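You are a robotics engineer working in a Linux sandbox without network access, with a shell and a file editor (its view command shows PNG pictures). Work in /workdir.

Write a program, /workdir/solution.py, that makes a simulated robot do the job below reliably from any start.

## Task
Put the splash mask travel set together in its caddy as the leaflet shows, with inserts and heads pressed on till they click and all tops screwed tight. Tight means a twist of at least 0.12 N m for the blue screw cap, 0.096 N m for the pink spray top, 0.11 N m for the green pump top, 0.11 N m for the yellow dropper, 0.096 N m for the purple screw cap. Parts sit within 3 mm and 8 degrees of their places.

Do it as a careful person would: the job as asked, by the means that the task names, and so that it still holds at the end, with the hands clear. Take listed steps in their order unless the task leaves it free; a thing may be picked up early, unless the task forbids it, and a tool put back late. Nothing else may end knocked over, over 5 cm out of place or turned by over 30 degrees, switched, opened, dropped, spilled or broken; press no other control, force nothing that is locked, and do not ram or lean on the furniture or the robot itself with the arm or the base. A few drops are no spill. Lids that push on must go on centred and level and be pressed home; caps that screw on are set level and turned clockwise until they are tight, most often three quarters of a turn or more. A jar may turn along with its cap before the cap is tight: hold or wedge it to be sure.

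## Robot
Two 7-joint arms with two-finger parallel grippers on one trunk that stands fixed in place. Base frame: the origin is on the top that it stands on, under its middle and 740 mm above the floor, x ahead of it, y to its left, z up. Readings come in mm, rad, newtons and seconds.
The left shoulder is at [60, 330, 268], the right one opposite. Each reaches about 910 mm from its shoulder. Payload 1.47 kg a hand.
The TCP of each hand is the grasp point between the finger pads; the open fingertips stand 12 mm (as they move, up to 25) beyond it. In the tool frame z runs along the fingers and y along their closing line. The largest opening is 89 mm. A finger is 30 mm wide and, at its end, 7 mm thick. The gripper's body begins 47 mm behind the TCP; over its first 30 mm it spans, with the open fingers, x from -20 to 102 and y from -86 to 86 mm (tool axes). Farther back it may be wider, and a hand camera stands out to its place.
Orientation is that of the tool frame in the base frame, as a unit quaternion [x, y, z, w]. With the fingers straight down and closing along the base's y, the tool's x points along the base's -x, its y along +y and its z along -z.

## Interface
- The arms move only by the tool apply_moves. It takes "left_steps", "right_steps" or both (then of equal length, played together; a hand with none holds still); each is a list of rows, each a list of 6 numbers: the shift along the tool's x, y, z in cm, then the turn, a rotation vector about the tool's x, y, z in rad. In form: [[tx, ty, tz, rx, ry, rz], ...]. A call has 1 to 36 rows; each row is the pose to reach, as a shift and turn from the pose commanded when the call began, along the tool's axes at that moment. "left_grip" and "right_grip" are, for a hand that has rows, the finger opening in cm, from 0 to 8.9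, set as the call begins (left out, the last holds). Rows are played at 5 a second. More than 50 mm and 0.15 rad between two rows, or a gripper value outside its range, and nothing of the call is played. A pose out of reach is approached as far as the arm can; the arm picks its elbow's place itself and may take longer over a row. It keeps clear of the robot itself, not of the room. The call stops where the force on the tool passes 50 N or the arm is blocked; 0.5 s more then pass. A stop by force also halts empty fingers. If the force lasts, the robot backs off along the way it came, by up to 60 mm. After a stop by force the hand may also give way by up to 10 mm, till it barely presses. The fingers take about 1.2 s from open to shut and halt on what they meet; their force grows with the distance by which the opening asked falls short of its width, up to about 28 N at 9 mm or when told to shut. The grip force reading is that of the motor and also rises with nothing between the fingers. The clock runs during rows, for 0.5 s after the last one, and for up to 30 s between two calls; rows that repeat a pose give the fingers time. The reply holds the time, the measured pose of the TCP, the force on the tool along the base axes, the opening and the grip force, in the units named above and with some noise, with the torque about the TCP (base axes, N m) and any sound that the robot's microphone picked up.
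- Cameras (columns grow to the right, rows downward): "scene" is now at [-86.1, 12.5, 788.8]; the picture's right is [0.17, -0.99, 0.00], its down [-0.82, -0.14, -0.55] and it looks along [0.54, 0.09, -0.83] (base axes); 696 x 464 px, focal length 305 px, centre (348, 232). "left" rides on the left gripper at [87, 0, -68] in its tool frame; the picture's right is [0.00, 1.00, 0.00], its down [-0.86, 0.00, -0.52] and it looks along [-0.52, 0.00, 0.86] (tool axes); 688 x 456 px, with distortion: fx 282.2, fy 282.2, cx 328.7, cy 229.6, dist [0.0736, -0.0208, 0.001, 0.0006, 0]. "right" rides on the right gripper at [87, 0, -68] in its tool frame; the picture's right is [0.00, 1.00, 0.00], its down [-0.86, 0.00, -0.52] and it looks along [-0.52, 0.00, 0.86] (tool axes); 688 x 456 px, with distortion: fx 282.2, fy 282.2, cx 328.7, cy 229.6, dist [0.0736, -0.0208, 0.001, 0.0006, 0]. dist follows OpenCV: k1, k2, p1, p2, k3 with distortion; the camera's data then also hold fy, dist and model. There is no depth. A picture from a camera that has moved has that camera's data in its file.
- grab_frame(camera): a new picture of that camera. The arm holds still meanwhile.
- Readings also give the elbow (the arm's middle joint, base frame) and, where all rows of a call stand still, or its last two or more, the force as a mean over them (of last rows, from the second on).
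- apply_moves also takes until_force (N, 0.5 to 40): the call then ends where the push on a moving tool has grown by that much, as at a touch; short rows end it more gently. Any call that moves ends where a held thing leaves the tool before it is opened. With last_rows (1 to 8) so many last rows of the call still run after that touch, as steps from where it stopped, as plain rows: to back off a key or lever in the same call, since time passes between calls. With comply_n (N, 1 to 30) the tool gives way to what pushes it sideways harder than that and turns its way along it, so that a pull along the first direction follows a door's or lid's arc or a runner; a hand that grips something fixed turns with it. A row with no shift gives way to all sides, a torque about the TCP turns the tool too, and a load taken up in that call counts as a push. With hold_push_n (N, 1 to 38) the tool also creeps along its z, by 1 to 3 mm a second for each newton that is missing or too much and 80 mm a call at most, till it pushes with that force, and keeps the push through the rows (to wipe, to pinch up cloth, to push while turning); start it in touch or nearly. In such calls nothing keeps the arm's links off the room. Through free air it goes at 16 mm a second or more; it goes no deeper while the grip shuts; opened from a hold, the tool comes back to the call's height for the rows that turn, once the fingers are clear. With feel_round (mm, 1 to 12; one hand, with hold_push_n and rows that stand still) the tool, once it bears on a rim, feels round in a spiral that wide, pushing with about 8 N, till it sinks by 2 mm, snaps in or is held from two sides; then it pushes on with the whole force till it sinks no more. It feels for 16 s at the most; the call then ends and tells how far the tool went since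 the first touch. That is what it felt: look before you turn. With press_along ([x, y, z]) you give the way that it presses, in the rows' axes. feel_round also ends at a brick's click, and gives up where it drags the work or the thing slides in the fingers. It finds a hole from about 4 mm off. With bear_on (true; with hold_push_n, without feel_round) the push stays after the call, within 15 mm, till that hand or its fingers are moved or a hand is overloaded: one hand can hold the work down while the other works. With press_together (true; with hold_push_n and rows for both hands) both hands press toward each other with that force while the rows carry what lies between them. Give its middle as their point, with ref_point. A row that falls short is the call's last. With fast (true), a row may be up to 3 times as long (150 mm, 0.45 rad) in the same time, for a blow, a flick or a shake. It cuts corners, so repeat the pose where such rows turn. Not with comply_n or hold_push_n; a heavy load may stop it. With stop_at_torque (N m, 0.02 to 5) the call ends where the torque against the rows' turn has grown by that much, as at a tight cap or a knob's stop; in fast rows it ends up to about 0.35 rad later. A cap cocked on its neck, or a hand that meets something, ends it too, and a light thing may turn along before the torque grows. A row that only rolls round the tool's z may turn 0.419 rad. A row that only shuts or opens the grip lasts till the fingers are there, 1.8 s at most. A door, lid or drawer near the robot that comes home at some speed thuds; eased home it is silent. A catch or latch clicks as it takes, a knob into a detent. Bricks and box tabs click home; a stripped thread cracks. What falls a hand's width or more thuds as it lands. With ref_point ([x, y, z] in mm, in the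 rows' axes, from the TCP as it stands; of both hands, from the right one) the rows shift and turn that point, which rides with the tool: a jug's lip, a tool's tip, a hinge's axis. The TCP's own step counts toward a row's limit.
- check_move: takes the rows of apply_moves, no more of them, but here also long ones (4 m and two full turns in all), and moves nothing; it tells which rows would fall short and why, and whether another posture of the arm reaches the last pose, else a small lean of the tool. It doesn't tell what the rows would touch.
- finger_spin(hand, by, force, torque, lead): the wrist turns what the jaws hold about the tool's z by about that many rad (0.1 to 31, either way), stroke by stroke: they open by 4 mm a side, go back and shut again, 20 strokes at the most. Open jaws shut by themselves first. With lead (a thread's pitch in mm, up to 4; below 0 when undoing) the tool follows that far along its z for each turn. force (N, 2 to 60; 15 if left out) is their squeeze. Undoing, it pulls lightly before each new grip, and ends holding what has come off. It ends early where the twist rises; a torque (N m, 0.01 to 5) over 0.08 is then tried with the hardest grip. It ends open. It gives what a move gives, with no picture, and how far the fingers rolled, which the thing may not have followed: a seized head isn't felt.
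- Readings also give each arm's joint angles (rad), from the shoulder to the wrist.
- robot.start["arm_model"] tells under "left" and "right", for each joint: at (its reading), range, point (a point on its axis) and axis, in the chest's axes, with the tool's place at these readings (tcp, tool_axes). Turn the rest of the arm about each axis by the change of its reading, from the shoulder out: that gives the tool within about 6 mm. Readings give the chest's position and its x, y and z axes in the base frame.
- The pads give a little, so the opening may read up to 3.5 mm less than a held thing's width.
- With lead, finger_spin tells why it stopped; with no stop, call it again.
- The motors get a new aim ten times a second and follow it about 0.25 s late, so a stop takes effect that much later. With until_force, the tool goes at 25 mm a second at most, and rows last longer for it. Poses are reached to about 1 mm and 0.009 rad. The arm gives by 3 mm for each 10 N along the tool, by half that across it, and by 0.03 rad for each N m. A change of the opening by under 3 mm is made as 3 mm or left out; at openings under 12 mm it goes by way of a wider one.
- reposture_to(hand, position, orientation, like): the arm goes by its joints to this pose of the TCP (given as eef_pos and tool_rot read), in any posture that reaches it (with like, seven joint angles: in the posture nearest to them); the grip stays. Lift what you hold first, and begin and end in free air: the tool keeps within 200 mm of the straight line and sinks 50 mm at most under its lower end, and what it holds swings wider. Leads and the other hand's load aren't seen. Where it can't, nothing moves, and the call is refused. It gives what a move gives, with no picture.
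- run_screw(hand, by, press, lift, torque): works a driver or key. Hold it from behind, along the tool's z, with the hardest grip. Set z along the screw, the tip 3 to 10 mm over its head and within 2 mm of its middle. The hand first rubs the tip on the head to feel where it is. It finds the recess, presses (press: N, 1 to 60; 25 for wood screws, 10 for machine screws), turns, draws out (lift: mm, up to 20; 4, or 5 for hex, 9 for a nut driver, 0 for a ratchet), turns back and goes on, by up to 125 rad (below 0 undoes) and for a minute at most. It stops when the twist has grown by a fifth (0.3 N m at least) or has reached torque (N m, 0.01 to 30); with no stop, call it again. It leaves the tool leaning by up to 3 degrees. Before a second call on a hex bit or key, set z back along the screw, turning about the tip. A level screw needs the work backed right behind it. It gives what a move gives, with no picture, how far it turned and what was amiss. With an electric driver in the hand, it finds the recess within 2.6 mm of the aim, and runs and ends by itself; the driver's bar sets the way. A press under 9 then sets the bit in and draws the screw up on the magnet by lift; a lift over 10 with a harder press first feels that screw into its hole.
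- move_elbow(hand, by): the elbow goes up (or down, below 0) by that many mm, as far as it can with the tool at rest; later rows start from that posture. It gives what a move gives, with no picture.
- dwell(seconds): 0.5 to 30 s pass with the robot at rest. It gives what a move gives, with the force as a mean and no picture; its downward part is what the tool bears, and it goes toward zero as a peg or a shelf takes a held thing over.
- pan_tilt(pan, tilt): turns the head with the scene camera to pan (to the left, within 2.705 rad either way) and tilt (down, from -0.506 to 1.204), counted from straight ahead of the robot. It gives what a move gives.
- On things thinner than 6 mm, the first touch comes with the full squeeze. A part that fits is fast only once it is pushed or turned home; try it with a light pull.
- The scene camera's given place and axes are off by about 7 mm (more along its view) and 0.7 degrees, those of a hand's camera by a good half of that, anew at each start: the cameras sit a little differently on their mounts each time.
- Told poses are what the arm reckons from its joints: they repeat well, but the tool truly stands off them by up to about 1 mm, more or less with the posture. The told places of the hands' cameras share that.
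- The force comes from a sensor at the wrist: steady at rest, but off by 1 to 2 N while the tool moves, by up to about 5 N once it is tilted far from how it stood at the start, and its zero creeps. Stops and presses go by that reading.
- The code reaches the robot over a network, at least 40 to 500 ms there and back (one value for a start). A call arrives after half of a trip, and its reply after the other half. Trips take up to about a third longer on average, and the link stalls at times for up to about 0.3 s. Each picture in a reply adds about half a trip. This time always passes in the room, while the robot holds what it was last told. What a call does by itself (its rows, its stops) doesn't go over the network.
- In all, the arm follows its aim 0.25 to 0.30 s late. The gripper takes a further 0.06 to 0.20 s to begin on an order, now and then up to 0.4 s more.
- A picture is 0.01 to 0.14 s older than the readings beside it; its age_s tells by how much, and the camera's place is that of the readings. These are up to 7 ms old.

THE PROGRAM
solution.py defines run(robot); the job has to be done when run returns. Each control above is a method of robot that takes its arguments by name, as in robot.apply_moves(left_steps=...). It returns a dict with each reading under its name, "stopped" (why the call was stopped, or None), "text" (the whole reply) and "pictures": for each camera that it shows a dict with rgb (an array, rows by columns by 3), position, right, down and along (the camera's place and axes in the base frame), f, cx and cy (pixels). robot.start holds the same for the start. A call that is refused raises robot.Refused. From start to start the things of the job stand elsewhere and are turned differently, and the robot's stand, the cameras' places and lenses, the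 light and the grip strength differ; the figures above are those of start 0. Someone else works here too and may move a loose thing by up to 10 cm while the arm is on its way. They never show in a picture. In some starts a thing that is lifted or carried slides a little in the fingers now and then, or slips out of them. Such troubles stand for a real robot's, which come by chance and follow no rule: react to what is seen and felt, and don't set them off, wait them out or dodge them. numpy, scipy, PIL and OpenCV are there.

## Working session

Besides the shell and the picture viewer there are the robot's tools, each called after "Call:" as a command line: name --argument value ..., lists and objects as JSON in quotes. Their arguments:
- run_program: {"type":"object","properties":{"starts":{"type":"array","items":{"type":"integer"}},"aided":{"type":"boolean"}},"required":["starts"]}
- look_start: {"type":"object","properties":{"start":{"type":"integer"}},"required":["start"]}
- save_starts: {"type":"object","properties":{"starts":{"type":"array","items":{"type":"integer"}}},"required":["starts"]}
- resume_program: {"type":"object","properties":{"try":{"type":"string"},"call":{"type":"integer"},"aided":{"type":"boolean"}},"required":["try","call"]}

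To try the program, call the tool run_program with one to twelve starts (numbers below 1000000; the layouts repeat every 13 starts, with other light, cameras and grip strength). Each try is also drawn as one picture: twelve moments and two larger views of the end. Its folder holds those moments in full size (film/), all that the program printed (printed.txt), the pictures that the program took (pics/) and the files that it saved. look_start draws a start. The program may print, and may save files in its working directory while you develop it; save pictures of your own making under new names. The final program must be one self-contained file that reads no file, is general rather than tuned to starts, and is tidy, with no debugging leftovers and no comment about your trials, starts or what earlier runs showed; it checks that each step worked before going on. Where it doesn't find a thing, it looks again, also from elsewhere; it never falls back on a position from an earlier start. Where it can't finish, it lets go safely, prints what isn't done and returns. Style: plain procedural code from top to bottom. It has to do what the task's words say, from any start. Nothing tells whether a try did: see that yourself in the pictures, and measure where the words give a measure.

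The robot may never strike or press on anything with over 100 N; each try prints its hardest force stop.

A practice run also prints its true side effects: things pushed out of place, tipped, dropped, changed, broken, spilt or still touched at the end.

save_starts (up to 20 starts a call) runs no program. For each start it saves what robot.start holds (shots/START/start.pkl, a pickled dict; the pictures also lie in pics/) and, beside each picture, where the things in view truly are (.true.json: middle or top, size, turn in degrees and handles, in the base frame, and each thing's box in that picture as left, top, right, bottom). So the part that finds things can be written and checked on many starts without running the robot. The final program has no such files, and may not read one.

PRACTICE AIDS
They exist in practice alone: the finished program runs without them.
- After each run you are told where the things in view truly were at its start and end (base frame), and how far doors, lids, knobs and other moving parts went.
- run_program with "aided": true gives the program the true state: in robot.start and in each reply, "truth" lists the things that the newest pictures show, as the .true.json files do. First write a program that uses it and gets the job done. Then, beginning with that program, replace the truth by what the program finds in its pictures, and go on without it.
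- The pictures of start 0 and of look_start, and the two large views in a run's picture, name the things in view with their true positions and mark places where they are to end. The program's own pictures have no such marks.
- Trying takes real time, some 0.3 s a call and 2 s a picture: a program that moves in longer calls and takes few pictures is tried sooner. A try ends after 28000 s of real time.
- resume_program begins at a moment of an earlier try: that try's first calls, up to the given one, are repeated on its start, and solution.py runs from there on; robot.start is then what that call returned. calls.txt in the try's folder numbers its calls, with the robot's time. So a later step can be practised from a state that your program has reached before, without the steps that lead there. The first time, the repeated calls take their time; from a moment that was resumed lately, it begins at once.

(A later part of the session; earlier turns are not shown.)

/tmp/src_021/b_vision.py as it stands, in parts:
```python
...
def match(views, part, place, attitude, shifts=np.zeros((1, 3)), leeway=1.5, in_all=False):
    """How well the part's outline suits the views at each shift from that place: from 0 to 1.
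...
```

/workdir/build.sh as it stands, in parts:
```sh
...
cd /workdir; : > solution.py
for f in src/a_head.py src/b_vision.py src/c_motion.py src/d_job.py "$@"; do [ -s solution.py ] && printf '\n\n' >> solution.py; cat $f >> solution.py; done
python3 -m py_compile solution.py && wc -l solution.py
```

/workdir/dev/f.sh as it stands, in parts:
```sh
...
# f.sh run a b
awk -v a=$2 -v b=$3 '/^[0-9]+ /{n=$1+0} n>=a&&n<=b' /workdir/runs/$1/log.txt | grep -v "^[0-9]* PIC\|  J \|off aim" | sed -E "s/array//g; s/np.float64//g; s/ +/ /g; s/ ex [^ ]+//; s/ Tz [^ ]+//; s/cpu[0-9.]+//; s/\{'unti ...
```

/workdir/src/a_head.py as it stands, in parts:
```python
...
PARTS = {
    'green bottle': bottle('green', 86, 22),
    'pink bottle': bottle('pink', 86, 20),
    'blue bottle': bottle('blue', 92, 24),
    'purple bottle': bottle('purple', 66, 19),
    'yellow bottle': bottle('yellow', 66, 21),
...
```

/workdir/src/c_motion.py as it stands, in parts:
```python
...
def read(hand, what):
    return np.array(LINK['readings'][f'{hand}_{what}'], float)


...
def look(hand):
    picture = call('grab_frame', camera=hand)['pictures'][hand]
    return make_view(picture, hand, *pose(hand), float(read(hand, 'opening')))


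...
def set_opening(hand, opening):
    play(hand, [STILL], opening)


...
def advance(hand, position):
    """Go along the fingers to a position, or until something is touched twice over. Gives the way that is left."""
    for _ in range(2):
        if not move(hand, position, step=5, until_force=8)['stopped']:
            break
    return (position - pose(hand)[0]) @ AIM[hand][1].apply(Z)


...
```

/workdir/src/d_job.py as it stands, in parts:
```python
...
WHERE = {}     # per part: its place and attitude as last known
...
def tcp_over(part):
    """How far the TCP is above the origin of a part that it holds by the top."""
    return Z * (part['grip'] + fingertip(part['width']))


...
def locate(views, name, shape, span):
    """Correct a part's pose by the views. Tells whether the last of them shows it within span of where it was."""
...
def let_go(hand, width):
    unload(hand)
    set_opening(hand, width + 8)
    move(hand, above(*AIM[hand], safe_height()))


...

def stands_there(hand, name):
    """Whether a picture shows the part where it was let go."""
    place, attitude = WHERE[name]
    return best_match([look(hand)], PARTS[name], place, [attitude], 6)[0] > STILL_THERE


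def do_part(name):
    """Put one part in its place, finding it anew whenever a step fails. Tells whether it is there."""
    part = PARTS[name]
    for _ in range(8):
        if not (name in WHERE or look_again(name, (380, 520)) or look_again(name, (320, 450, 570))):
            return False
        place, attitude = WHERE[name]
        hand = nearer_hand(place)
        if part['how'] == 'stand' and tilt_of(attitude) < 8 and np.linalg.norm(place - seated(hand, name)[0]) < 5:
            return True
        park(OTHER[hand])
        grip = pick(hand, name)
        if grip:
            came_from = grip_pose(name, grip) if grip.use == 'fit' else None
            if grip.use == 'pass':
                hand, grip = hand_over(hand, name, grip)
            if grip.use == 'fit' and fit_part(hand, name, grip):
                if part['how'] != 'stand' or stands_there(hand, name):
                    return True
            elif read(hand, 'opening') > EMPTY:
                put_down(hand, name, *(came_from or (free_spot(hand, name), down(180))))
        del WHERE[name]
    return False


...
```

```bash
cd /workdir; for s in 67 69 68; do echo "## $s"; sed -n '/===== funnel/,$p' runs/022_start$s/log.txt | grep -v "^      J" | grep -E "appl|repo|advance|match" | tail -12 | head -11 | sed -E 's/ j1 [0-9.]+ ex -?[0-9]+//; s/np.float64//; s/array//g' | cut -c1-150; done
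```

```text
## 67
438 691.2 appl l [475.1, 87.9, 213.5] yaw-180.0 F [-0.6, 0.0, -0.6] Tz -0.01 op 37.4  
439 692.0 appl l [475.4, 88.1, 214.2] yaw-180.0 F [-0.8, 0.0, -0.3] Tz -0.01 op 37.4  
440 693.4 appl l [475.2, 89.0, 123.1] yaw-180.0 F [-0.6, -0.1, -0.3] Tz 0.0 op 37.4  
441 696.3 appl l [475.7, 88.5, 83.5] yaw-180.0 F [-0.8, 0.2, 0.7] Tz -0.01 op 37.1 {'until_force': 8} ["the commanded pose now lies on the row's line,
442 697.2 appl l [475.9, 88.4, 83.4] yaw-180.0 F [-3.3, 1.7, 6.6] Tz 0.0 op 37.1 {'until_force': 8} 
  > advance 3.2 cpu0.0
443 698.1 appl l [475.0, 88.2, 83.7] yaw-180.0 F [-0.8, -0.1, 0.4] Tz -0.01 op 37.1  
444 699.1 appl l [475.1, 88.2, 83.6] yaw-180.0 F [-0.7, -0.1, -0.1] Tz -0.01 op 46.5 {'left_grip': 4.6} 
445 700.4 appl l [475.2, 88.7, 176.5] yaw-180.0 F [-0.4, -0.1, -0.2] Tz 0.01 op 46.5  
  > match 0.63 [475.22  88.16  20.  ] [0.   0.   0.02]
447 701.7 appl l [474.9, 87.8, 240.2] yaw-180.0 F [-0.6, 0.1, 0.1] Tz 0.0 op 46.5  
## 69
415 682.5 appl l [340.0, 382.3, 214.2] yaw-180.0 F [-0.4, -0.4, 0.0] Tz -0.02 op 37.6  
416 685.8 appl l [473.4, 90.0, 215.1] yaw-180.0 F [0.0, -0.5, -0.2] Tz -0.02 op 37.6  
417 687.5 appl l [473.4, 89.1, 213.7] yaw-180.0 F [-0.3, -0.8, -0.5] Tz -0.01 op 37.6  
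418 688.8 appl l [473.6, 90.2, 123.2] yaw-180.0 F [-0.1, -0.2, 0.2] Tz -0.03 op 36.8  
419 690.8 appl l [473.7, 88.8, 101.6] yaw-180.0 F [-0.6, -0.2, -0.1] Tz -0.02 op 36.8 {'until_force': 8} ["the commanded pose now lies on the row's li
420 692.8 appl l [473.6, 89.4, 83.8] yaw-180.0 F [-0.8, -0.7, 1.2] Tz -0.02 op 36.8 {'until_force': 8} ["the commanded pose now lies on the row's line
  > advance 3.6 cpu0.0
421 693.9 appl l [473.7, 89.7, 83.6] yaw-180.0 F [-0.2, -0.6, 0.2] Tz -0.02 op 46.0 {'left_grip': 4.6} 
422 695.2 appl l [473.7, 89.3, 175.6] yaw-180.0 F [-0.4, -0.7, 0.2] Tz -0.02 op 46.0  
  > match 0.55 [473.74  89.53  20.  ] [-0. -0. -0.]
424 696.6 appl l [473.5, 89.7, 239.7] yaw-180.0 F [-0.7, -0.6, -0.2] Tz -0.03 op 46.0  
## 68
491 780.8 appl l [473.9, 89.1, 214.9] yaw-180.0 F [0.3, -0.4, -0.4] Tz -0.01 op 38.1  
492 782.4 appl l [473.7, 88.6, 214.7] yaw-180.0 F [0.3, -0.4, -0.4] Tz -0.01 op 38.1  
493 783.6 appl l [474.2, 89.2, 123.7] yaw-180.0 F [0.3, -0.2, -0.2] Tz 0.0 op 38.1  
494 786.3 appl l [474.1, 88.6, 83.3] yaw-180.0 F [0.4, -0.2, 0.5] Tz 0.0 op 38.1 {'until_force': 8} ["the commanded pose now lies on the row's line, a
495 787.1 appl l [474.8, 88.4, 83.2] yaw-180.0 F [-0.4, 1.0, 6.2] Tz 0.0 op 38.1 {'until_force': 8} 
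  > advance 3.0 cpu0.0
496 787.9 appl l [473.8, 88.6, 83.3] yaw-180.0 F [1.1, -0.3, 0.3] Tz 0.0 op 38.1  
497 789.2 appl l [473.8, 88.6, 83.3] yaw-180.0 F [0.3, -0.3, -0.3] Tz 0.0 op 45.8 {'left_grip': 4.6} 
498 790.4 appl l [473.6, 88.5, 175.4] yaw-180.0 F [0.0, -0.3, -0.7] Tz -0.01 op 45.8  
  > match 0.59 [473.71  87.15  20.  ] [-0. -0. -0.]
500 791.7 appl l [473.8, 89.2, 239.6] yaw-180.0 F [-0.1, -0.4, -0.6] Tz 0.0 op 45.8  
```

```bash
cd /workdir; python3 - <<'E'
p='src/d_job.py'; s=open(p).read()
a=s.index('def stands_there'); b=s.index('def do_part')
s=s[:a]+'''def stands_there(hand, name):
    """Whether a picture shows the part where it was let go. A spatula that has tipped in its slot is stood up."""
    part, (place, attitude) = PARTS[name], WHERE[name]
    for _ in range(4):
        seen = locate([look(hand)], name, part, 6)
        lean = abs((WHERE[name][0] - place) @ attitude.apply(Y))
        WHERE[name] = place, attitude
        if not (seen and name == 'spatula' and lean > 3):
            break
        set_opening(hand, part['width'] + 20)
        advance(hand, place + tcp_over(part) + 10 * Z)
        set_opening(hand, 0)
        let_go(hand, part['width'])
    return seen


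'''+s[b:]
open(p,'w').write(s)
E
for d in runs/0{13,18,20,22}_start*; do python3 - $d <<'E'
import sys,re
d=sys.argv[1]; cur=None; L=open(d+'/log.txt').read().split('\n'); o=[]
for i,l in enumerate(L):
    if l.startswith('====='): cur=l[6:]
    if '> look_again' in l: o.append((cur,re.sub(r'array|np.True_|cpu.*| +(?= )','',l[15:])))
if o: print(d[5:],o)
E
done; grep -h "EV MOVED" runs/0{13,18}_start*/log.txt | cut -c1-200 | head -20
```

```text
018_start32 [('blue screw cap', '(True, (([560.33, 156.66, 36.96]), 164)) '), ('blue screw cap', '(True, (([562.21, 161.5 , 35.25]), 179)) ')]
018_start34 [('yellow wiper', '(True, (([404.43, 272.86, 64. ]), 0)) ')]
020_start43 [('spatula', '(, (([ 628.37, -430.88, 3.5 ]), 30)) '), ('spatula', '(np.False_, None) '), ('spatula', '(np.False_, None) ')]
020_start51 [('white pump head', '(, (([560.2 , 335.19, 8. ]), 0)) ')]
022_start66 [('purple bottle', '(, (([ 460.63, -328.92, 8. ]), 0)) ')]
022_start68 [('purple bottle', '(, (([ 329.43, -211.19, 8. ]), 0)) ')]
EV MOVED 96 147.4 purple travel bottle [383.0, -210.0, 41.0] -> [ 364. -210.   41.] yaw 94.0 tilt 0 L [399.4, 400.4, 279.8] R [383.1, -208.6, 107.4]
EV MOVED 97 147.4 purple travel bottle [364.0, -210.0, 41.0] -> [ 326. -209.   41.] yaw 109.0 tilt 0 L [399.4, 400.4, 279.8] R [383.1, -208.6, 107.4]
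EV MOVED 261 431.3 purple ball insert [473.0, -72.0, 85.0] -> [475. -74.  85.] yaw 57.0 tilt 0 L [473.5, -73.3, 110.2] R [400.4, -398.8, 280.1]
EV MOVED 228 322.4 pink travel bottle [412.0, 26.0, 59.0] -> [413.  27.  65.] yaw 90.0 tilt 1 L [412.1, 27.4, 126.9] R [400.0, -399.8, 279.4]
EV MOVED 229 323.4 pink travel bottle [413.0, 27.0, 65.0] -> [413.  28.  59.] yaw 90.0 tilt 1 L [412.1, 27.7, 120.5] R [400.0, -399.8, 279.4]
EV MOVED 288 423.7 yellow dropper wiper [474.0, -32.0, 83.0] -> [475. -36.  82.] yaw 89.0 tilt 2 L [473.0, -35.3, 105.7] R [400.0, -399.7, 279.4]
EV MOVED 289 427.0 yellow dropper wiper [475.0, -36.0, 82.0] -> [473. -34.  82.] yaw 88.0 tilt 1 L [473.9, -35.1, 104.4] R [400.0, -399.7, 279.4]
EV MOVED 286 444.2 yellow dropper wiper [475.0, -35.0, 82.0] -> [473. -33.  82.] yaw 90.0 tilt 2 L [474.6, -33.3, 107.0] R [399.7, -399.3, 279.4]
EV MOVED 287 447.9 yellow dropper wiper [473.0, -33.0, 82.0] -> [475. -36.  82.] yaw 89.0 tilt 1 L [474.9, -33.9, 105.6] R [399.7, -399.3, 279.4]
EV MOVED 288 451.2 yellow dropper wiper [475.0, -36.0, 82.0] -> [473. -34.  82.] yaw 88.0 tilt 1 L [475.1, -33.7, 104.5] R [399.7, -399.3, 279.4]
EV MOVED 377 558.6 pink travel bottle [411.0, -72.0, 59.0] -> [413. -74.  59.] yaw 90.0 tilt 0 L [411.6, -72.7, 119.2] R [400.0, -399.6, 280.1]
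EV MOVED 517 797.8 pink spray hood [1128.0, 10.0, -728.0] -> [1159.   10. -728.] yaw 1.0 tilt 90 L [419.5, 230.8, 174.9] R [400.3, -399.3, 279.8]
EV MOVED 518 799.5 pink spray hood [1159.0, 10.0, -728.0] -> [1255.   13. -728.] yaw 1.0 tilt 90 L [419.3, 230.5, 230.2] R [400.3, -399.3, 279.8]
EV MOVED 519 800.7 pink spray hood [1255.0, 13.0, -728.0] -> [1275.   13. -728.] yaw -179.0 tilt 90 L [416.2, 160.0, 230.0] R [400.4, -399.0, 279.8]
EV MOVED 305 472.5 yellow travel bottle [474.0, -36.0, 49.0] -> [474. -36.  55.] yaw 90.0 tilt 1 L [473.5, -36.3, 113.9] R [400.0, -400.1, 280.0]
EV MOVED 305 472.5 yellow dropper wiper [474.0, -36.0, 82.0] -> [474. -37.  88.] yaw 90.0 tilt 1 L [473.5, -36.3, 113.9] R [400.0, -400.1, 280.0]
EV MOVED 308 475.4 yellow travel bottle [473.0, -36.0, 59.0] -> [474. -36.  49.] yaw 90.0 tilt 1 L [473.7, -35.8, 107.6] R [400.0, -400.0, 280.0]
EV MOVED 308 475.4 yellow dropper wiper [474.0, -36.0, 92.0] -> [474. -36.  82.] yaw 90.0 tilt 1 L [473.7, -35.8, 107.6] R [400.0, -400.0, 280.0]
EV MOVED 318 516.6 blue screw cap [508.0, 210.0, 22.0] -> [541. 176.  22.] yaw 93.0 tilt 0 L [506.7, 209.6, 67.6] R [400.7, -399.1, 280.3]
EV MOVED 319 516.6 blue screw cap [541.0, 176.0, 22.0] -> [551. 167.  22.] yaw 93.0 tilt 1 L [506.7, 209.6, 67.6] R [400.7, -399.1, 280.3]
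```

```bash
cd /workdir; grep -c "EV MOVED" runs/0{13,18}_start*/log.txt | tr '\n' ' ' | sed 's/runs\///g; s/\/log.txt//g'; echo; python3 - <<'E'
import glob,re
for d in sorted(glob.glob('runs/0*_start*')):
    if d[5:8] not in('013','014','018','019','021'): continue
    last=''; cur=''
    for l in open(d+'/log.txt'):
        if re.match(r'\d+ [\d.]+ ',l): last=l
        if '> close_on' in l or '> choose_grip' in l: cur=l
        if l.startswith('EV SLID') and 'hold_push' not in last and ' repo ' not in last and "'pass'" not in cur and "'move'" not in cur and 'until_force' not in last and 'stop_at' not in last:
            print(d[5:],re.sub(r'array|\s+(?=\s)','',l)[8:150].strip())
        elif 'left the tool' in l and d[5:8] in ('013','018'): print(d[5:],'LEFT',l[:60])
E
```

```text
013_start13:2 013_start14:1 013_start15:0 013_start16:4 013_start17:3 013_start18:0 013_start19:0 013_start20:4 018_start28:0 018_start29:0 018_start30:4 018_start31:0 018_start32:14 018_start33:0 018_start34:0 018_start35:0 
013_start13 47 82.9 green travel bottle (([-0.4 , 0.53, 32. ]), 1) -> [-0.1 -0.16 35.5 ] tilt 0 at [ 503. -219. 181.] op 34.0
013_start13 68 111.7 pink travel bottle (([ 0.26, -0.26, 31.8 ]), 1) -> [ 0.54 -0.17 36.1 ] tilt 0 at [413. 27. 85.] op 34.0
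013_start13 208 281.9 blue flow reducer (([ 0.15, -0.45, 25.8 ]), 4) -> [-0.2 -1.25 24.3 ] tilt 0 at [412. -34. 108.] op 31.3
013_start13 432 625.7 small funnel (([ 1.28, 0.1 , 38.7 ]), 1) -> [-0.58 0.78 39.2 ] tilt 0 at [474. 88. 45.] op 46.4
013_start14 144 230.9 purple ball insert (([ 2.61, -0.4 , 23.31]), 4) -> [ 0.75 0.15 23. ] tilt 4 at [473. -74. 100.] op 18.0
013_start14 148 236.7 purple ball insert (([ 0.75, 0.15, 23. ]), 4) -> [ 2.66 -0.46 21.01] tilt 0 at [475. -73. 85.] op 25.8
013_start14 212 342.9 green pump top (([ 1.1 , 0.59, 34.6 ]), 0) -> [-0.91 0.3 34.5 ] tilt 0 at [412. -11. 83.] op 29.9
013_start14 235 384.7 pink spray top (([ 1.33, 0.06, 32.39]), 0) -> [-1.59 0.82 32.8 ] tilt 0 at [412. -73. 86.] op 36.0
013_start14 264 437.6 purple screw cap (([ 1. , -0.6, 21.6]), 1) -> [-1.43 0.87 21.9 ] tilt 0 at [474. -73. 87.] op 34.7
013_start14 321 544.0 blue screw cap (([ 1.94, -0.26, 19.7 ]), 0) -> [-0.21 0.6 19.3 ] tilt 0 at [ 411. -135. 110.] op 40.5
013_start14 390 649.0 cream spatula (([ 1.09, 0.11, 45.2 ]), 0) -> [ 1.63 1.89 44.5 ] tilt 3 at [443. 29. 60.] op 11.9
013_start15 167 273.2 yellow dropper wiper (([-1.2 , -0.14, 26.9 ]), 0) -> [-0.56 -1.3 25.3 ] tilt 0 at [474. -34. 82.] op 28.1
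013_start15 273 463.8 purple screw cap (([-0.92, -1.4 , 22.2 ]), 0) -> [-1.27 0.86 22.49] tilt 1 at [475. 27. 87.] op 26.9
013_start15 381 651.4 pink spray hood (([-1.2, -0.5, 19.1]), 1) -> [-0.33 -0.1 17.2 ] tilt 0 at [412. 27. 120.] op 31.3
013_start15 403 685.5 cream spatula (([ 1.7 , -1.08, 44.3 ]), 0) -> [-0.6 -0.69 44.4 ] tilt 1 at [443. 132. 60.] op 12.0
013_start16 146 204.3 purple ball insert (([-0.35, -0.2 , 22.6 ]), 5) -> [-0.03 -0.26 22. ] tilt 2 at [474. 28. 85.] op 17.9
013_start16 166 228.8 yellow dropper wiper (([ 0.07, -0.33, 22.3 ]), 1) -> [ 0.44 0.18 20.4 ] tilt 0 at [474. -34. 82.] op 28.5
013_start16 184 249.9 blue flow reducer (([ 0.6, -0.8, 24.7]), 0) -> [ 0.85 0.95 23.4 ] tilt 0 at [412. -35. 108.] op 31.2
013_start16 203 282.8 green pump top (([-0.34, 1.06, 33.2 ]), 0) -> [-0.48 -0.9 33.3 ] tilt 0 at [412. 89. 84.] op 38.0
013_start16 232 330.8 pink spray top (([ 0.86, -0.36, 32.1 ]), 0) -> [-0.95 0.67 32.7 ] tilt 0 at [413. 28. 86.] op 28.1
013_start16 270 395.6 purple screw cap (([ 0.22, -1.26, 21.8 ]), 0) -> [-1.21 -0.08 21.2 ] tilt 1 at [474. 28. 86.] op 27.0
013_start16 291 429.1 yellow dropper (([ 1.1 , 1.06, 24.39]), 1) -> [-1. 0.33 24.2 ] tilt 0 at [474. -34. 80.] op 37.2
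013_start16 299 443.7 yellow dropper (([-0.63, -0.89, 24.5 ]), 1) -> [-2.36 -0.32 25.3 ] tilt 2 at [475. -33. 78.] op 28.9
013_start16 301 446.6 yellow dropper (([-2.36, -0.32, 25.3 ]), 2) -> [-0.41 -0.63 25.2 ] tilt 0 at [474. -35. 78.] op 37.2
013_start16 370 542.8 pink spray hood (([ 0.18, -0.26, 19.6 ]), 1) -> [ 1.1 1.44 17.6 ] tilt 0 at [413. 27. 120.] op 31.2
013_start17 146 216.0 purple ball insert (([-1.23, 0.36, 22.7 ]), 5) -> [-0.52 1.74 21.2 ] tilt 0 at [474. 27. 85.] op 26.0
013_start17 157 228.6 yellow dropper wiper (([ 0.36, 0.85, 26.9 ]), 0) -> [ 1.11 0.45 26.29] tilt 3 at [405. 275. 150.] op 19.9
013_start17 196 282.0 green pump top (([ 1.51, 1.06, 33.6 ]), 1) -> [ 0.74 -0.65 34. ] tilt 0 at [412. 91. 151.] op 30.0
013_start17 290 453.2 yellow dropper (([ 2.02, -0.56, 24.5 ]), 2) -> [ 0.64 -3.01 24.4 ] tilt 0 at [473. -35. 80.] op 36.9
013_start17 299 469.5 yellow dropper (([-1.2 , 1.34, 24.6 ]), 0) -> [ 0.77 -0.01 25. ] tilt 1 at [474. -35. 78.] op 28.9
013_start17 331 524.6 blue screw cap (([-0.95, 0.78, 19.7 ]), 1) -> [ 1.06 0.04 19.8 ] tilt 0 at [412. -35. 108.] op 31.9
013_start17 371 574.3 pink spray hood (([ 0.13, 1.3 , 19. ]), 0) -> [-0.67 0.27 17.4 ] tilt 0 at [412. 28. 120.] op 31.2
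013_start17 408 624.6 small funnel (([ 1.68, 1.78, 38.59]), 1) -> [-0.36 1.12 38.1 ] tilt 0 at [474. 89. 45.] op 46.0
013_start18 154 267.3 purple ball insert (([-1.53, 0.82, 22.69]), 4) -> [-0.95 1.64 21.09] tilt 0 at [474. 28. 85.] op 25.9
013_start18 173 294.8 yellow dropper wiper (([-2.34, 1.5 , 23.19]), 1) -> [-1.06 2.76 20.71] tilt 0 at [474. -35. 82.] op 28.3
013_start18 192 325.9 blue flow reducer (([-1.74, 0.71, 23. ]), 1) -> [-1.29 2.5 21.1 ] tilt 0 at [412. -35. 108.] op 31.2
013_start18 401 714.7 cream spatula (([ 0.21, 0.91, 45.5 ]), 0) -> [-2.69 3.08 45.08] tilt 1 at [442. 132. 60.] op 12.0
013_start18 419 742.9 small funnel (([-0.2, 0.5, 38.1]), 1) -> [-1.27 2.48 37.99] tilt 0 at [474. 89. 45.] op 46.1
013_start19 LEFT 48 92.5 appl r [501.9, -219.8, 214.3] yaw-180.1 F [-0.8, -0.
013_start19 48 92.5 green travel bottle (([ 0.66, 0.53, 31.6 ]), 0) -> [ 2.1 -0.15 163.3 ] tilt 0 at [ 504. -219. 51.] op 0.0
013_start19 95 160.2 blue travel bottle (([ 1.1 , 0.21, 35. ]), 0) -> [ 1.2 -0.69 42.4 ] tilt 1 at [ 503. -150. 180.] op 34.0
013_start19 178 278.1 yellow dropper wiper (([-1.05, -0.55, 26.5 ]), 0) -> [ 0.55 -0.05 25.4 ] tilt 0 at [475. -36. 82.] op 28.1
013_start20 66 121.9 pink travel bottle (([ 0.1, -0. , 32.1]), 0) -> [-0.3 0.4 36.5] tilt 2 at [ 382. -380. 180.] op 34.0
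013_start20 189 269.7 pink travel bottle (([-1.23, -0.6 , 43.41]), 3) -> [-3.21 -0.4 44.61] tilt 0 at [ 381. -378. 51.] op 42.3
013_start20 294 417.9 purple ball insert (([-0.08, 0.56, 22.7 ]), 3) -> [ 1.32 1.04 21.1 ] tilt 0 at [474. -74. 85.] op 26.0
013_start20 331 469.6 blue flow reducer (([ 1.11, 0.36, 26.8 ]), 0) -> [ 1.35 1.14 23.7 ] tilt 0 at [ 412. -136. 108.] op 31.3
013_start20 350 506.2 green pump top (([ 1.07, -0.37, 33.4 ]), 0) -> [-1.27 0.35 33.7 ] tilt 0 at [412. -11. 84.] op 38.1
013_start20 380 564.6 pink spray top (([ 2. , 0.66, 32. ]), 0) -> [-1.61 0.78 32.3 ] tilt 0 at [412. -73. 86.] op 36.0
013_start20 469 727.9 blue screw cap (([ 1.46, 0.64, 19.8 ]), 0) -> [-0.27 -0.45 20.2 ] tilt 0 at [ 411. -135. 110.] op 40.0
013_start20 492 765.5 white pump head (([ 8.24, 0.13, 21.18]), 0) -> [ 8.35 -1.77 20.78] tilt 0 at [515. 292. 155.] op 17.7
013_start20 LEFT 514 794.1 repo l [472.9, 35.6, 188.0] yaw-180.0 F [-4.9, -4.
013_start20 516 797.8 pink spray hood (([375.59, 216.98, 897.79]), 96) -> [704.44 220.4 906.17] tilt 90 at [1128. 10. -728.] op 58.5
014_start21 50 87.9 green travel bottle (([ 0.3 , 0.56, 31.4 ]), 1) -> [ 74.88 44.6 191.5 ] tilt 90 at [526. -91. 25.] op 48.5
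014_start21 66 113.3 pink travel bottle (([ 0.9 , -0.16, 31.4 ]), 0) -> [ 54.09 133.15 191.31] tilt 90 at [ 463. -159. 25.] op 48.5
014_start21 137 205.8 purple ball insert (([-0.2, -0.1, 23.7]), 0) -> [-21.18 -89.13 106.51] tilt 105 at [405. 325. 70.] op 31.5
014_start21 153 227.0 yellow dropper wiper (([-0.95, -0.05, 25.3 ]), 6) -> [ -0.23 -34.14 128.57] tilt 0 at [475. -2. 48.] op 33.5
014_start21 169 247.1 blue flow reducer (([-1.2, -0.6, 25.4]), 4) -> [ -2.4 -43.1 148.99] tilt 84 at [409. 80. 28.] op 37.2
014_start21 185 272.0 green pump top (([-0.56, -0.16, 34. ]), 0) -> [-76.79 -7.13 174.63] tilt 144 at [380. 159. 43.] op 44.0
014_start21 201 294.2 pink spray top (([-0.7 , -0.62, 31.4 ]), 1) -> [-30.67 15.38 188.73] tilt 110 at [337. 134. 29.] op 42.0
014_start21 217 315.9 purple screw cap (([-1.06, -0.36, 21.6 ]), 0) -> [ 6.95 -46.6 124.3 ] tilt 0 at [482. 73. 57.] op 41.2
014_start21 233 340.2 yellow dropper (([-1.36, -0.12, 25.6 ]), 0) -> [-26.6 -0.11 124.87] tilt 16 at [461. -12. 88.] op 43.2
014_start21 249 362.9 blue screw cap (([-0.82, 0.5 , 19.5 ]), 0) -> [ 23.33 -63.37 119.24] tilt 89 at [464. 99. 56.] op 46.0
014_start21 316 450.0 pink spray hood (([-0.07, -0.6 , 17.9 ]), 1) -> [ 23.02 -40.34 152.78] tilt 180 at [466. 162. 21.] op 37.2
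014_start22 49 97.2 green travel bottle (([-0.76, -0.3 , 31.7 ]), 0) -> [ 19.63 139.57 174. ] tilt 129 at [ 444. -191. 43.] op 47.9
014_start22 83 147.2 blue travel bottle (([-0.9 , -0.67, 34.9 ]), 0) -> [ 60.81 199.79 198.02] tilt 90 at [ 473. -336. 25.] op 47.9
014_start22 148 241.6 purple ball insert (([ 1.04, -0.18, 23.2 ]), 0) -> [ 40.98 -125.81 159.38] tilt 68 at [443. 65. 18.] op 32.0
014_start22 164 266.0 yellow dropper wiper (([ 0.9 , 0.04, 26.6 ]), 1) -> [ 33.88 -9.99 158.78] tilt 90 at [459. 88. 18.] op 33.8
014_start22 180 289.5 blue flow reducer (([ 1.55, -0.15, 25.7 ]), 0) -> [ 12. -146.5 161. ] tilt 0 at [421. 83. 16.] op 37.1
014_start22 196 317.1 green pump top (([ 0.52, 0.3 , 33.7 ]), 0) -> [ 70.62 5.88 174.19] tilt 127 at [420. -21. 43.] op 43.9
014_start22 212 342.1 pink spray top (([ 1.34, -0.16, 31.8 ]), 0) -> [ 2.86 4.51 164.01] tilt 90 at [381. 12. 54.] op 42.1
014_start22 228 367.9 purple screw cap (([ 2.04, 0.34, 21.9 ]), 0) -> [ -2.84 -48.94 127.8 ] tilt 90 at [470. -24. 53.] op 40.7
014_start22 244 393.0 yellow dropper (([ 0.7 , -0.01, 26.1 ]), 0) -> [ 4.23 -14.21 157.8 ] tilt 90 at [432. 18. 55.] op 42.8
014_start22 260 416.6 blue screw cap (([ 1.24, -0.36, 19.2 ]), 0) -> [ 23.24 -59. 153.82] tilt 0 at [499. 91. 22.] op 46.1
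014_start22 292 467.8 pink spray hood (([ 1.54, 0.24, 18.7 ]), 1) -> [ 10.53 -64.37 153.46] tilt 180 at [454. 95. 21.] op 37.1
014_start22 307 490.6 cream spatula (([ 0.54, 0.09, 44.7 ]), 1) -> [-65.91 -39.89 152.99] tilt 114 at [467. 189. 52.] op 18.0
014_start22 323 516.5 small funnel (([ 1.15, -0.02, 37.91]), 0) -> [-12.82 -32.69 106.72] tilt 70 at [409. 133. 77.] op 51.8
014_start23 67 105.1 pink travel bottle (([-0.1, -0.1, 31.7]), 1) -> [ -4.42 108.42 191.53] tilt 90 at [ 389. -280. 25.] op 48.4
014_start23 140 195.5 purple ball insert (([-1.36, -0.72, 22.4 ]), 5) -> [ 63.16 -59.3 159.65] tilt 90 at [459. 284. 17.] op 32.0
014_start23 156 216.5 yellow dropper wiper (([ 0.7, -0.6, 26.7]), 0) -> [ -9.65 -50.57 126.28] tilt 90 at [457. 52. 50.] op 33.9
014_start23 172 237.0 blue flow reducer (([ 0.15, -0.25, 26.1 ]), 3) -> [ 5.91 -31.59 124.81] tilt 68 at [418. -2. 51.] op 37.1
014_start23 188 258.1 green pump top (([ 0.14, 0.04, 33. ]), 0) -> [ 0.28 5.04 158.2 ] tilt 101 at [379. 164. 59.] op 44.1
014_start23 204 280.9 pink spray top (([-0.1 , -0.14, 31.8 ]), 0) -> [-11.1 -6.51 195.31] tilt 89 at [363. 141. 22.] op 42.1
014_start23 220 300.5 purple screw cap (([-0.4 , -0.44, 21.9 ]), 0) -> [ 75.42 -138.42 158.85] tilt 90 at [550. 166. 22.] op 41.0
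014_start23 236 322.1 yellow dropper (([ 1.59, 0.39, 25.7 ]), 0) -> [-66.97 10.65 157.4 ] tilt 108 at [431. 18. 55.] op 42.9
014_start23 252 343.1 blue screw cap (([-0.5 , -0.74, 19. ]), 0) -> [ 47.5 -109.79 152.34] tilt 90 at [506. 194. 24.] op 46.0
014_start23 284 382.8 pink spray hood (([-0.6 , -0.46, 19.8 ]), 1) -> [ 22. -95.58 154.08] tilt 90 at [496. 317. 20.] op 37.1
014_start23 299 402.5 cream spatula (([ 0.54, 0.26, 44.2 ]), 0) -> [-84.16 -22.66 168.6 ] tilt 146 at [445. 359. 42.] op 17.9
014_start23 315 423.3 small funnel (([-0.25, 0.2 , 37.9 ]), 2) -> [ 1.96 -34.41 112.1 ] tilt 70 at [409. 271. 77.] op 51.9
014_start24 103 180.3 purple travel bottle (([-0.14, 0. , 21.2 ]), 0) -> [-0.45 -0.7 24.6 ] tilt 0 at [ 383. -210. 172.] op 34.0
014_start24 127 215.8 yellow travel bottle (([-0.84, -0.56, 21.7 ]), 0) -> [-27.97 83.54 171.7 ] tilt 90 at [ 398. -176. 25.] op 48.0
014_start24 143 239.6 purple ball insert (([ 0. , -0.15, 22.6 ]), 6) -> [ 37.99 -40.22 159.95] tilt 90 at [459. 199. 17.] op 32.0
014_start24 159 264.9 yellow dropper wiper (([ 0.71, 0.35, 26.6 ]), 1) -> [-24.2 -38. 127.1] tilt 90 at [444. 25. 50.] op 34.0
014_start24 175 290.1 blue flow reducer (([ 1.91, 0.45, 26.69]), 0) -> [ 7.75 -50.13 126.19] tilt 90 at [417. 61. 51.] op 37.2
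014_start24 191 318.2 green pump top (([ 1.05, -0.15, 33.9 ]), 0) -> [-82.01 -13.43 169.03] tilt 13 at [378. 177. 49.] op 44.0
014_start24 207 344.3 pink spray top (([ 1.26, 0.54, 31.6 ]), 1) -> [-103.35 72.4 195.95] tilt 90 at [278. 37. 22.] op 42.0
014_start24 223 370.4 purple screw cap (([ 1.35, -0.56, 22. ]), 0) -> [ -3.14 -119.76 159.47] tilt 90 at [478. 201. 22.] op 40.8
014_start24 239 398.5 yellow dropper (([ 0.53, -0.41, 26. ]), 0) -> [ 9.27 -0.73 159.79] tilt 84 at [405. 157. 53.] op 42.8
014_start24 255 423.6 blue screw cap (([ 1.1 , 0.36, 19.9 ]), 0) -> [ 82.79 -48.37 151.47] tilt 90 at [558. 178. 24.] op 46.0
014_start24 301 493.9 pink spray hood (([ 0.63, -0.27, 17.5 ]), 1) -> [ 35.48 -137.73 150.93] tilt 71 at [447. 169. 23.] op 37.2
014_start24 316 518.7 cream spatula (([ 0.11, 0.07, 44.9 ]), 1) -> [-75.59 -50.28 173.8 ] tilt 130 at [470. 297. 37.] op 18.0
014_start24 332 544.6 small funnel (([ 1.52, 0.73, 38.6 ]), 1) -> [-14.64 -65.4 162.46] tilt 51 at [445. 184. 27.] op 52.0
014_start25 48 87.0 green travel bottle (([ 0.46, 0. , 31.4 ]), 0) -> [-0.62 -0.01 42.3 ] tilt 3 at [ 502. -220. 175.] op 33.9
014_start25 192 243.3 green travel bottle (([ 0.06, 0.03, 31.6 ]), 0) -> [-0.33 -0.13 34.8 ] tilt 0 at [412. 89. 82.] op 33.9
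014_start25 210 267.0 pink travel bottle (([-0.46, -0.73, 31.7 ]), 1) -> [ -8.14 138.28 192.43] tilt 90 at [ 385. -311. 25.] op 48.3
014_start25 299 376.2 purple ball insert (([-0.61, -0.4 , 22.5 ]), 4) -> [ 60.94 -10.53 159.66] tilt 90 at [480. 248. 17.] op 32.1
014_start25 315 395.9 yellow dropper wiper (([ 0.15, 0.3 , 25.6 ]), 4) -> [-13.65 -74.24 128.7 ] tilt 180 at [454. 67. 48.] op 34.5
014_start25 331 417.9 blue flow reducer (([ 0.35, -0.35, 25.5 ]), 3) -> [ -34.58 -137.4 158.05] tilt 69 at [375. 182. 19.] op 37.2
014_start25 347 440.6 green pump top (([ 1.34, -0.45, 33.6 ]), 0) -> [ -2.47 27.28 178.56] tilt 135 at [352. 167. 39.] op 44.1
014_start25 363 461.0 pink spray top (([ 0.7, 0.2, 31.8]), 0) -> [ 21.51 -14.69 156.39] tilt 110 at [401. 129. 61.] op 42.0
014_start25 379 481.6 purple screw cap (([ 0.59, 0.1 , 21.7 ]), 0) -> [ -1.59 -65.45 126.68] tilt 90 at [475. 117. 54.] op 41.1
014_start25 395 505.0 yellow dropper (([ 1.22, -0.27, 26. ]), 0) -> [-92.32 -5.61 158.35] tilt 90 at [432. 49. 55.] op 43.2
014_start25 411 528.5 blue screw cap (([ 0.04, -0.2 , 20. ]), 1) -> [ 110.5 -136.7 151.03] tilt 90 at [529. 120. 24.] op 45.6
014_start25 443 567.8 pink spray hood (([ 0.84, -0.53, 17.5 ]), 1) -> [ 30. 12.41 153.65] tilt 90 at [509. 231. 20.] op 37.2
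014_start25 456 585.8 cream spatula (([ 0.7, 0.2, 44.5]), 0) -> [ 0.02 0.54 127.2 ] tilt 1 at [405. 383. 84.] op 0.0
014_start25 468 600.4 cream spatula (([-0.34, -0.44, 44.2 ]), 0) -> [-82.48 -41.87 200.52] tilt 90 at [478. 261. 10.] op 18.0
014_start25 484 623.6 small funnel (([ 1.1, 0.7, 37.8]), 1) -> [ -3.31 -2.96 156.71] tilt 180 at [433. 175. 33.] op 51.9
014_start27 67 106.4 pink travel bottle (([-0.2 , -0.04, 32.2 ]), 0) -> [ 67.37 41.69 190.75] tilt 90 at [ 470. -211. 25.] op 48.3
014_start27 121 170.7 yellow travel bottle (([-0.3, -0. , 21.7]), 0) -> [-79.63 65.8 172.23] tilt 90 at [ 377. -221. 25.] op 48.3
014_start27 137 190.1 purple ball insert (([-1.27, 0.16, 22.3 ]), 3) -> [ 29.07 -75.26 159.02] tilt 137 at [443. 92. 18.] op 32.0
014_start27 153 208.3 yellow dropper wiper (([-1.35, 0.25, 25.8 ]), 1) -> [ 0.68 4. 149.29] tilt 63 at [ 474. -130. 27.] op 34.0
014_start27 169 228.6 blue flow reducer (([-1.45, 0.29, 26.2 ]), 0) -> [ -3.6 -67. 149.51] tilt 68 at [409. -68. 27.] op 37.1
014_start27 185 250.7 green pump top (([-0.28, -0.06, 33.9 ]), 0) -> [ 31.34 142.86 193.93] tilt 90 at [296. -84. 23.] op 43.9
014_start27 201 271.1 pink spray top (([-0.9 , -0.44, 31.2 ]), 1) -> [-27.1 50.94 196.2 ] tilt 90 at [338. 9. 22.] op 42.2
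014_start27 217 292.1 purple screw cap (([-1.21, -0.5 , 22.11]), 0) -> [ 12.56 -15.48 123.88] tilt 180 at [492. -22. 57.] op 41.1
014_start27 233 313.0 yellow dropper (([ 0.15, 0.06, 25.7 ]), 0) -> [-72.43 -14.03 117. ] tilt 19 at [339. 239. 96.] op 43.2
014_start27 249 332.5 blue screw cap (([-0.56, -0. , 19.6 ]), 0) -> [ 73.6 -97.9 151.55] tilt 90 at [531. 78. 24.] op 45.9
014_start27 281 371.1 pink spray hood (([-0.63, -0.26, 18.7 ]), 0) -> [ 24.41 -73.49 152.75] tilt 0 at [460. 76. 21.] op 37.1
014_start27 296 389.7 cream spatula (([-0.5 , -0.23, 43.9 ]), 0) -> [-68.41 -27.13 168.25] tilt 144 at [447. 256. 42.] op 18.0
014_start27 342 444.0 small funnel (([-0.2 , -0.38, 38.5 ]), 1) -> [ -4.91 -29.61 136.59] tilt 70 at [470. 19. 53.] op 51.7
018_start28 156 221.7 purple ball insert (([ 0.25, 0.37, 22.6 ]), 7) -> [-0.39 -1.99 21.99] tilt 0 at [474. 28. 85.] op 26.0
018_start29 175 293.1 yellow dropper wiper (([-0.86, -0.45, 26. ]), 5) -> [ 0.39 -0.6 21.4 ] tilt 0 at [475. -36. 82.] op 28.1
018_start29 195 324.0 blue flow reducer (([-1.2 , -0.45, 25.6 ]), 6) -> [-0.74 -1.8 22.5 ] tilt 0 at [412. -35. 108.] op 31.3
018_start30 172 254.3 yellow dropper wiper (([-0.15, -0.7 , 26.1 ]), 5) -> [ 0.54 -0.44 21.3 ] tilt 0 at [474. -36. 82.] op 28.1
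018_start30 192 279.9 blue flow reducer (([ 0.6 , -0.39, 26. ]), 5) -> [ 1.01 -1.01 21.8 ] tilt 0 at [412. -35. 108.] op 31.2
018_start31 175 318.1 yellow dropper wiper (([-0.15, -0.5 , 26.7 ]), 1) -> [ 0.55 1.01 22.8 ] tilt 0 at [475. -36. 82.] op 28.0
018_start34 69 116.1 pink travel bottle (([-0.47, 0.5 , 31.4 ]), 1) -> [-0.43 0.3 34.9 ] tilt 0 at [ 383. -280. 182.] op 34.0
018_start34 127 199.7 yellow travel bottle (([-0.41, -0.35, 22.1 ]), 0) -> [-0.34 -0.5 26.2 ] tilt 0 at [ 383. -139. 171.] op 34.0
018_start34 181 276.8 yellow dropper wiper (([-0.43, -0.1 , 21.9 ]), 1) -> [ 0.25 -1.25 27.2 ] tilt 0 at [405. 274. 64.] op 28.1
018_start34 428 688.1 white pump head (([-0.42, 0.48, 23.7 ]), 6) -> [-0.86 0.34 21.9 ] tilt 0 at [418. 89. 123.] op 40.0
019_start36 106 167.9 purple travel bottle (([-0.76, 0.4 , 21.8 ]), 0) -> [-0.75 -0.26 27. ] tilt 0 at [ 383. -210. 169.] op 34.0
019_start36 148 228.3 purple ball insert (([ 0.54, 0.13, 22.5 ]), 0) -> [ -36.74 -136.03 159.7 ] tilt 87 at [363. 169. 17.] op 30.0
019_start36 303 466.4 purple ball insert (([19.98, 0.34, 19.46]), 91) -> [20.36 0.15 18.04] tilt 6 at [430. 2. 290.] op 12.6
019_start36 386 587.8 green pump top (([ 0.72, 0.23, 33.7 ]), 0) -> [-10.71 1.1 167.63] tilt 63 at [388. 141. 50.] op 42.2
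019_start36 512 794.0 green pump top (([12.21, -0.98, 18.46]), 89) -> [12.82 0.37 19.99] tilt 5 at [430. 0. 283.] op 4.1
019_start36 559 878.1 pink spray top (([ 0.6 , -0.23, 32. ]), 0) -> [ 6.3 -20.37 167.52] tilt 14 at [376. 160. 50.] op 40.0
019_start36 910 1448.8 blue screw cap (([ 1.35, -0.89, 21.99]), 0) -> [ 9.72 -162.4 157.68] tilt 90 at [458. 222. 24.] op 44.0
019_start37 90 168.5 blue travel bottle (([ 0.1, 0.3, 34.6]), 1) -> [ 54.76 -27.59 165.1 ] tilt 90 at [467. -8. 57.] op 46.4
019_start37 158 305.2 blue travel bottle (([ 1.11, 0.32, 26. ]), 90) -> [-1.12 0.19 29.31] tilt 91 at [436. -57. 195.] op 34.0
019_start37 233 459.0 blue travel bottle (([ 8.55, 0.34, 19.56]), 90) -> [ 8.86 -0.02 20.02] tilt 1 at [430. 0. 279.] op 34.0
019_start37 385 705.6 purple travel bottle (([-0.2 , 0.26, 21.4 ]), 0) -> [ 52.88 12.36 172.02] tilt 90 at [484. -97. 25.] op 46.0
019_start37 670 1208.0 yellow dropper wiper (([-0.55, 0.4 , 26.7 ]), 1) -> [-53.54 -73.09 159.35] tilt 86 at [388. 185. 18.] op 32.0
019_start37 947 1673.4 green pump top (([ 0.4 , 0.52, 33.9 ]), 0) -> [-114.8 -42.75 138.23] tilt 89 at [362. 286. 79.] op 42.0
019_start37 1111 1997.1 blue screw cap (([-0.64, 0.35, 22.4 ]), 1) -> [ 28.64 -77.94 128.21] tilt 0 at [470. 117. 54.] op 44.0
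019_start37 1259 2258.2 small funnel (([ 0.18, 0.4 , 38.4 ]), 1) -> [-17.01 -58.53 193.27] tilt 70 at [442. 182. 21.] op 50.0
019_start38 51 109.6 green travel bottle (([-0.11, 0.33, 31.8 ]), 0) -> [ 0.63 13.28 165.33] tilt 0 at [ 471. -120. 51.] op 46.0
019_start38 204 382.8 purple ball insert (([ 0.01, -0.3 , 23.7 ]), 0) -> [106.15 -70.08 159.01] tilt 113 at [490. 320. 18.] op 30.0
019_start38 259 495.5 purple ball insert (([19.36, 0.08, 18.63]), 113) -> [19.08 0.14 19.21] tilt 2 at [430. 1. 289.] op 12.5
019_start38 430 835.5 yellow dropper (([-0.83, -0.3 , 25.9 ]), 0) -> [-19.13 -65. 132.47] tilt 111 at [427. 269. 84.] op 40.7
019_start38 485 942.6 yellow dropper (([26.98, 0.37, 20.27]), 90) -> [27.33 -0.25 20.13] tilt 50 at [397. 12. 278.] op 6.1
019_start38 495 967.3 yellow dropper (([ 6.06, -1.1 , 25.2 ]), 50) -> [ 6.74 -0.23 27.65] tilt 43 at [396. 14. 272.] op 28.5
019_start38 773 1487.7 small funnel (([-0.38, -0.48, 38.3 ]), 1) -> [-28.87 -63.66 124.9 ] tilt 0 at [423. 201. 89.] op 50.2
019_start39 204 317.4 purple ball insert (([ 1.32, 0.43, 22.5 ]), 8) -> [ 1.56 -2.2 21.9 ] tilt 0 at [475. 28. 85.] op 25.9
019_start39 218 338.4 yellow dropper wiper (([-0.75, -0.5 , 25.7 ]), 5) -> [ 22.78 -38.1 126.48] tilt 90 at [497. 2. 50.] op 32.4
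019_start39 507 783.0 green pump top (([-0.17, -0.01, 33. ]), 6) -> [-1.2 0.07 33.3 ] tilt 0 at [413. 89. 84.] op 38.1
019_start39 530 820.7 pink spray top (([ 0.44, 0.57, 31.9 ]), 1) -> [-89.4 70.01 195.94] tilt 90 at [296. 28. 22.] op 40.0
019_start39 702 1111.8 purple screw cap (([ 0.44, -0.46, 22.2 ]), 0) -> [ 3.16 -20.34 127.73] tilt 0 at [486. 110. 57.] op 38.9
019_start40 50 82.1 green travel bottle (([-0.64, -0.32, 31.7 ]), 0) -> [ 7.74 34.42 133.1 ] tilt 0 at [420. -45. 83.] op 46.0
019_start40 126 186.5 pink travel bottle (([-1.04, -0.06, 32.1 ]), 0) -> [ 22.68 60.2 191.38] tilt 90 at [ 426. -234. 25.] op 46.0
019_start40 464 678.2 yellow dropper wiper (([ 0.45, -0.16, 27.3 ]), 0) -> [-14.66 -41.79 160.45] tilt 180 at [420. 81. 16.] op 32.0
019_start40 741 1070.0 green pump top (([-0.12, -0.29, 34.3 ]), 0) -> [-38.03 31.6 174.87] tilt 145 at [302. 170. 43.] op 42.1
019_start40 991 1420.9 purple screw cap (([ 0.1 , 0.06, 21.4 ]), 0) -> [ 5.03 -14.69 123.9 ] tilt 0 at [485. -13. 57.] op 38.9
019_start40 1202 1736.2 small funnel (([ 0.9 , 0.12, 38.3 ]), 0) -> [ -4.84 -9.11 115.18] tilt 0 at [359. 238. 89.] op 49.9
019_start41 70 137.3 pink travel bottle (([ 0.7 , 0.06, 31.3 ]), 0) -> [ 63.35 11.03 159.62] tilt 90 at [471. -26. 57.] op 46.1
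019_start41 331 582.9 yellow travel bottle (([ 0.24, -0.44, 21.4 ]), 0) -> [ 52.81 34.18 171.5 ] tilt 90 at [ 496. -104. 25.] op 46.1
019_start41 597 1053.3 purple ball insert (([ 1.81, -0.16, 22.3 ]), 2) -> [ 90.16 15.95 159.57] tilt 133 at [505. 297. 17.] op 29.9
019_start41 1021 1828.2 purple screw cap (([-0.21, 0.2 , 26.9 ]), 3) -> [ 1.37 -137.6 159. ] tilt 180 at [481. 177. 25.] op 38.0
019_start41 1435 2631.6 small funnel (([ 2.04, -0.21, 38.19]), 0) -> [-21.35 -4.73 143.11] tilt 56 at [393. 217. 71.] op 49.9
021_start52 107 159.0 purple travel bottle (([ 0.44, -0.2 , 21.5 ]), 0) -> [ 60.94 -13.2 171.18] tilt 90 at [482. -97. 25.] op 46.5
021_start52 281 401.3 yellow dropper wiper (([ 0.15, -0.2 , 25.4 ]), 6) -> [ 0.05 -1.65 24.7 ] tilt 0 at [474. -35. 82.] op 28.5
021_start52 552 842.1 pink spray hood (([-0.04, 0.21, 22. ]), 1) -> [ 31.55 -91.51 164.75] tilt 90 at [479. 231. 20.] op 0.0
021_start53 630 1583.2 blue flow reducer (([ 1.35, -0.55, 25.5 ]), 4) -> [ 21. -83.84 128.57] tilt 0 at [432. -39. 48.] op 35.4
021_start53 974 2263.8 green pump top (([ 0.55, -0.07, 33.8 ]), 0) -> [-18.86 28.79 164.66] tilt 125 at [348. 66. 53.] op 42.2
021_start53 1302 2954.1 yellow dropper (([-0.23, -0.4 , 26.2 ]), 1) -> [ 8.82 -136.89 193.85] tilt 90 at [501. 182. 23.] op 41.1
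021_start54 51 105.8 green travel bottle (([ 0.4 , -0.33, 31.8 ]), 0) -> [-55.97 -3.87 191.41] tilt 90 at [ 415. -109. 25.] op 46.0
021_start54 142 277.1 pink travel bottle (([ 0.1, -0.4, 32.1]), 0) -> [ 35.62 104.99 183.94] tilt 83 at [ 443. -135. 33.] op 46.0
021_start54 348 666.8 purple ball insert (([ 0.4, -0.8, 23.8]), 2) -> [120.97 11.64 160.1 ] tilt 90 at [459. 261. 17.] op 29.9
021_start54 753 1413.1 green pump top (([ 0.12, 0.38, 34.2 ]), 0) -> [ 0.93 109.17 185.11] tilt 123 at [264. 172. 33.] op 42.0
021_start54 1089 2092.0 pink spray hood (([-0.2 , -0.64, 21.2 ]), 1) -> [ -0.13 -85.4 164.4 ] tilt 180 at [467. 288. 21.] op 35.2
021_start54 1562 3047.4 cream spatula (([-0.5 , -0.96, 44.8 ]), 0) -> [ 16.99 12.51 192.65] tilt 34 at [445. 215. 42.] op 16.1
021_start55 248 405.9 yellow travel bottle (([ 0.3 , -0.44, 21.1 ]), 1) -> [ 20.53 57.57 172.52] tilt 90 at [ 478. -112. 25.] op 46.5
021_start55 429 705.3 yellow dropper wiper (([-0.75, -0.2 , 25.7 ]), 4) -> [ -7.11 -2.6 127.17] tilt 90 at [446. 68. 50.] op 32.4
021_start56 129 221.3 yellow travel bottle (([ 0.86, -0.69, 22.1 ]), 0) -> [ 0.91 -12.09 141.3 ] tilt 63 at [474. -24. 55.] op 46.4
021_start56 254 496.2 purple ball insert (([-0.27, -0.27, 22.9 ]), 8) -> [-0.64 0.25 22.6 ] tilt 2 at [475. 27. 85.] op 18.2
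021_start57 71 139.0 pink travel bottle (([-0.3, 0.2, 31.5]), 1) -> [-0.5 -0.02 36.7 ] tilt 0 at [412. 26. 98.] op 33.9
021_start57 109 198.5 purple travel bottle (([-0.29, 0.43, 21.4 ]), 0) -> [ 68.14 39.68 170.94] tilt 90 at [ 473. -192. 25.] op 46.5
021_start57 335 651.4 purple ball insert (([-1.03, 0.87, 23.9 ]), 0) -> [ 14.22 -5.08 125.81] tilt 0 at [457. 92. 51.] op 29.7
021_start57 416 790.8 yellow dropper wiper (([ 0.91, -0.1 , 26.8 ]), 0) -> [ -4. -49.1 159.9] tilt 180 at [433. 178. 16.] op 31.9
021_start57 737 1374.2 green pump top (([ 1.31, -0.33, 33.5 ]), 0) -> [ 84.68 54.33 196.09] tilt 82 at [349. 143. 22.] op 42.0
021_start57 839 1575.5 pink spray top (([ 0.56, 0.54, 31.7 ]), 0) -> [-78.8 75.69 195.85] tilt 90 at [300. 43. 22.] op 40.0
021_start57 992 1876.9 purple screw cap (([-0.16, -0.14, 22.2 ]), 1) -> [ 13.46 -118.95 160.31] tilt 180 at [510. 308. 25.] op 39.2
021_start57 1421 2738.9 cream spatula (([ 1.41, -0.58, 44.4 ]), 0) -> [ -4.38 -50.88 225.69] tilt 90 at [478. 243. 10.] op 16.0
```

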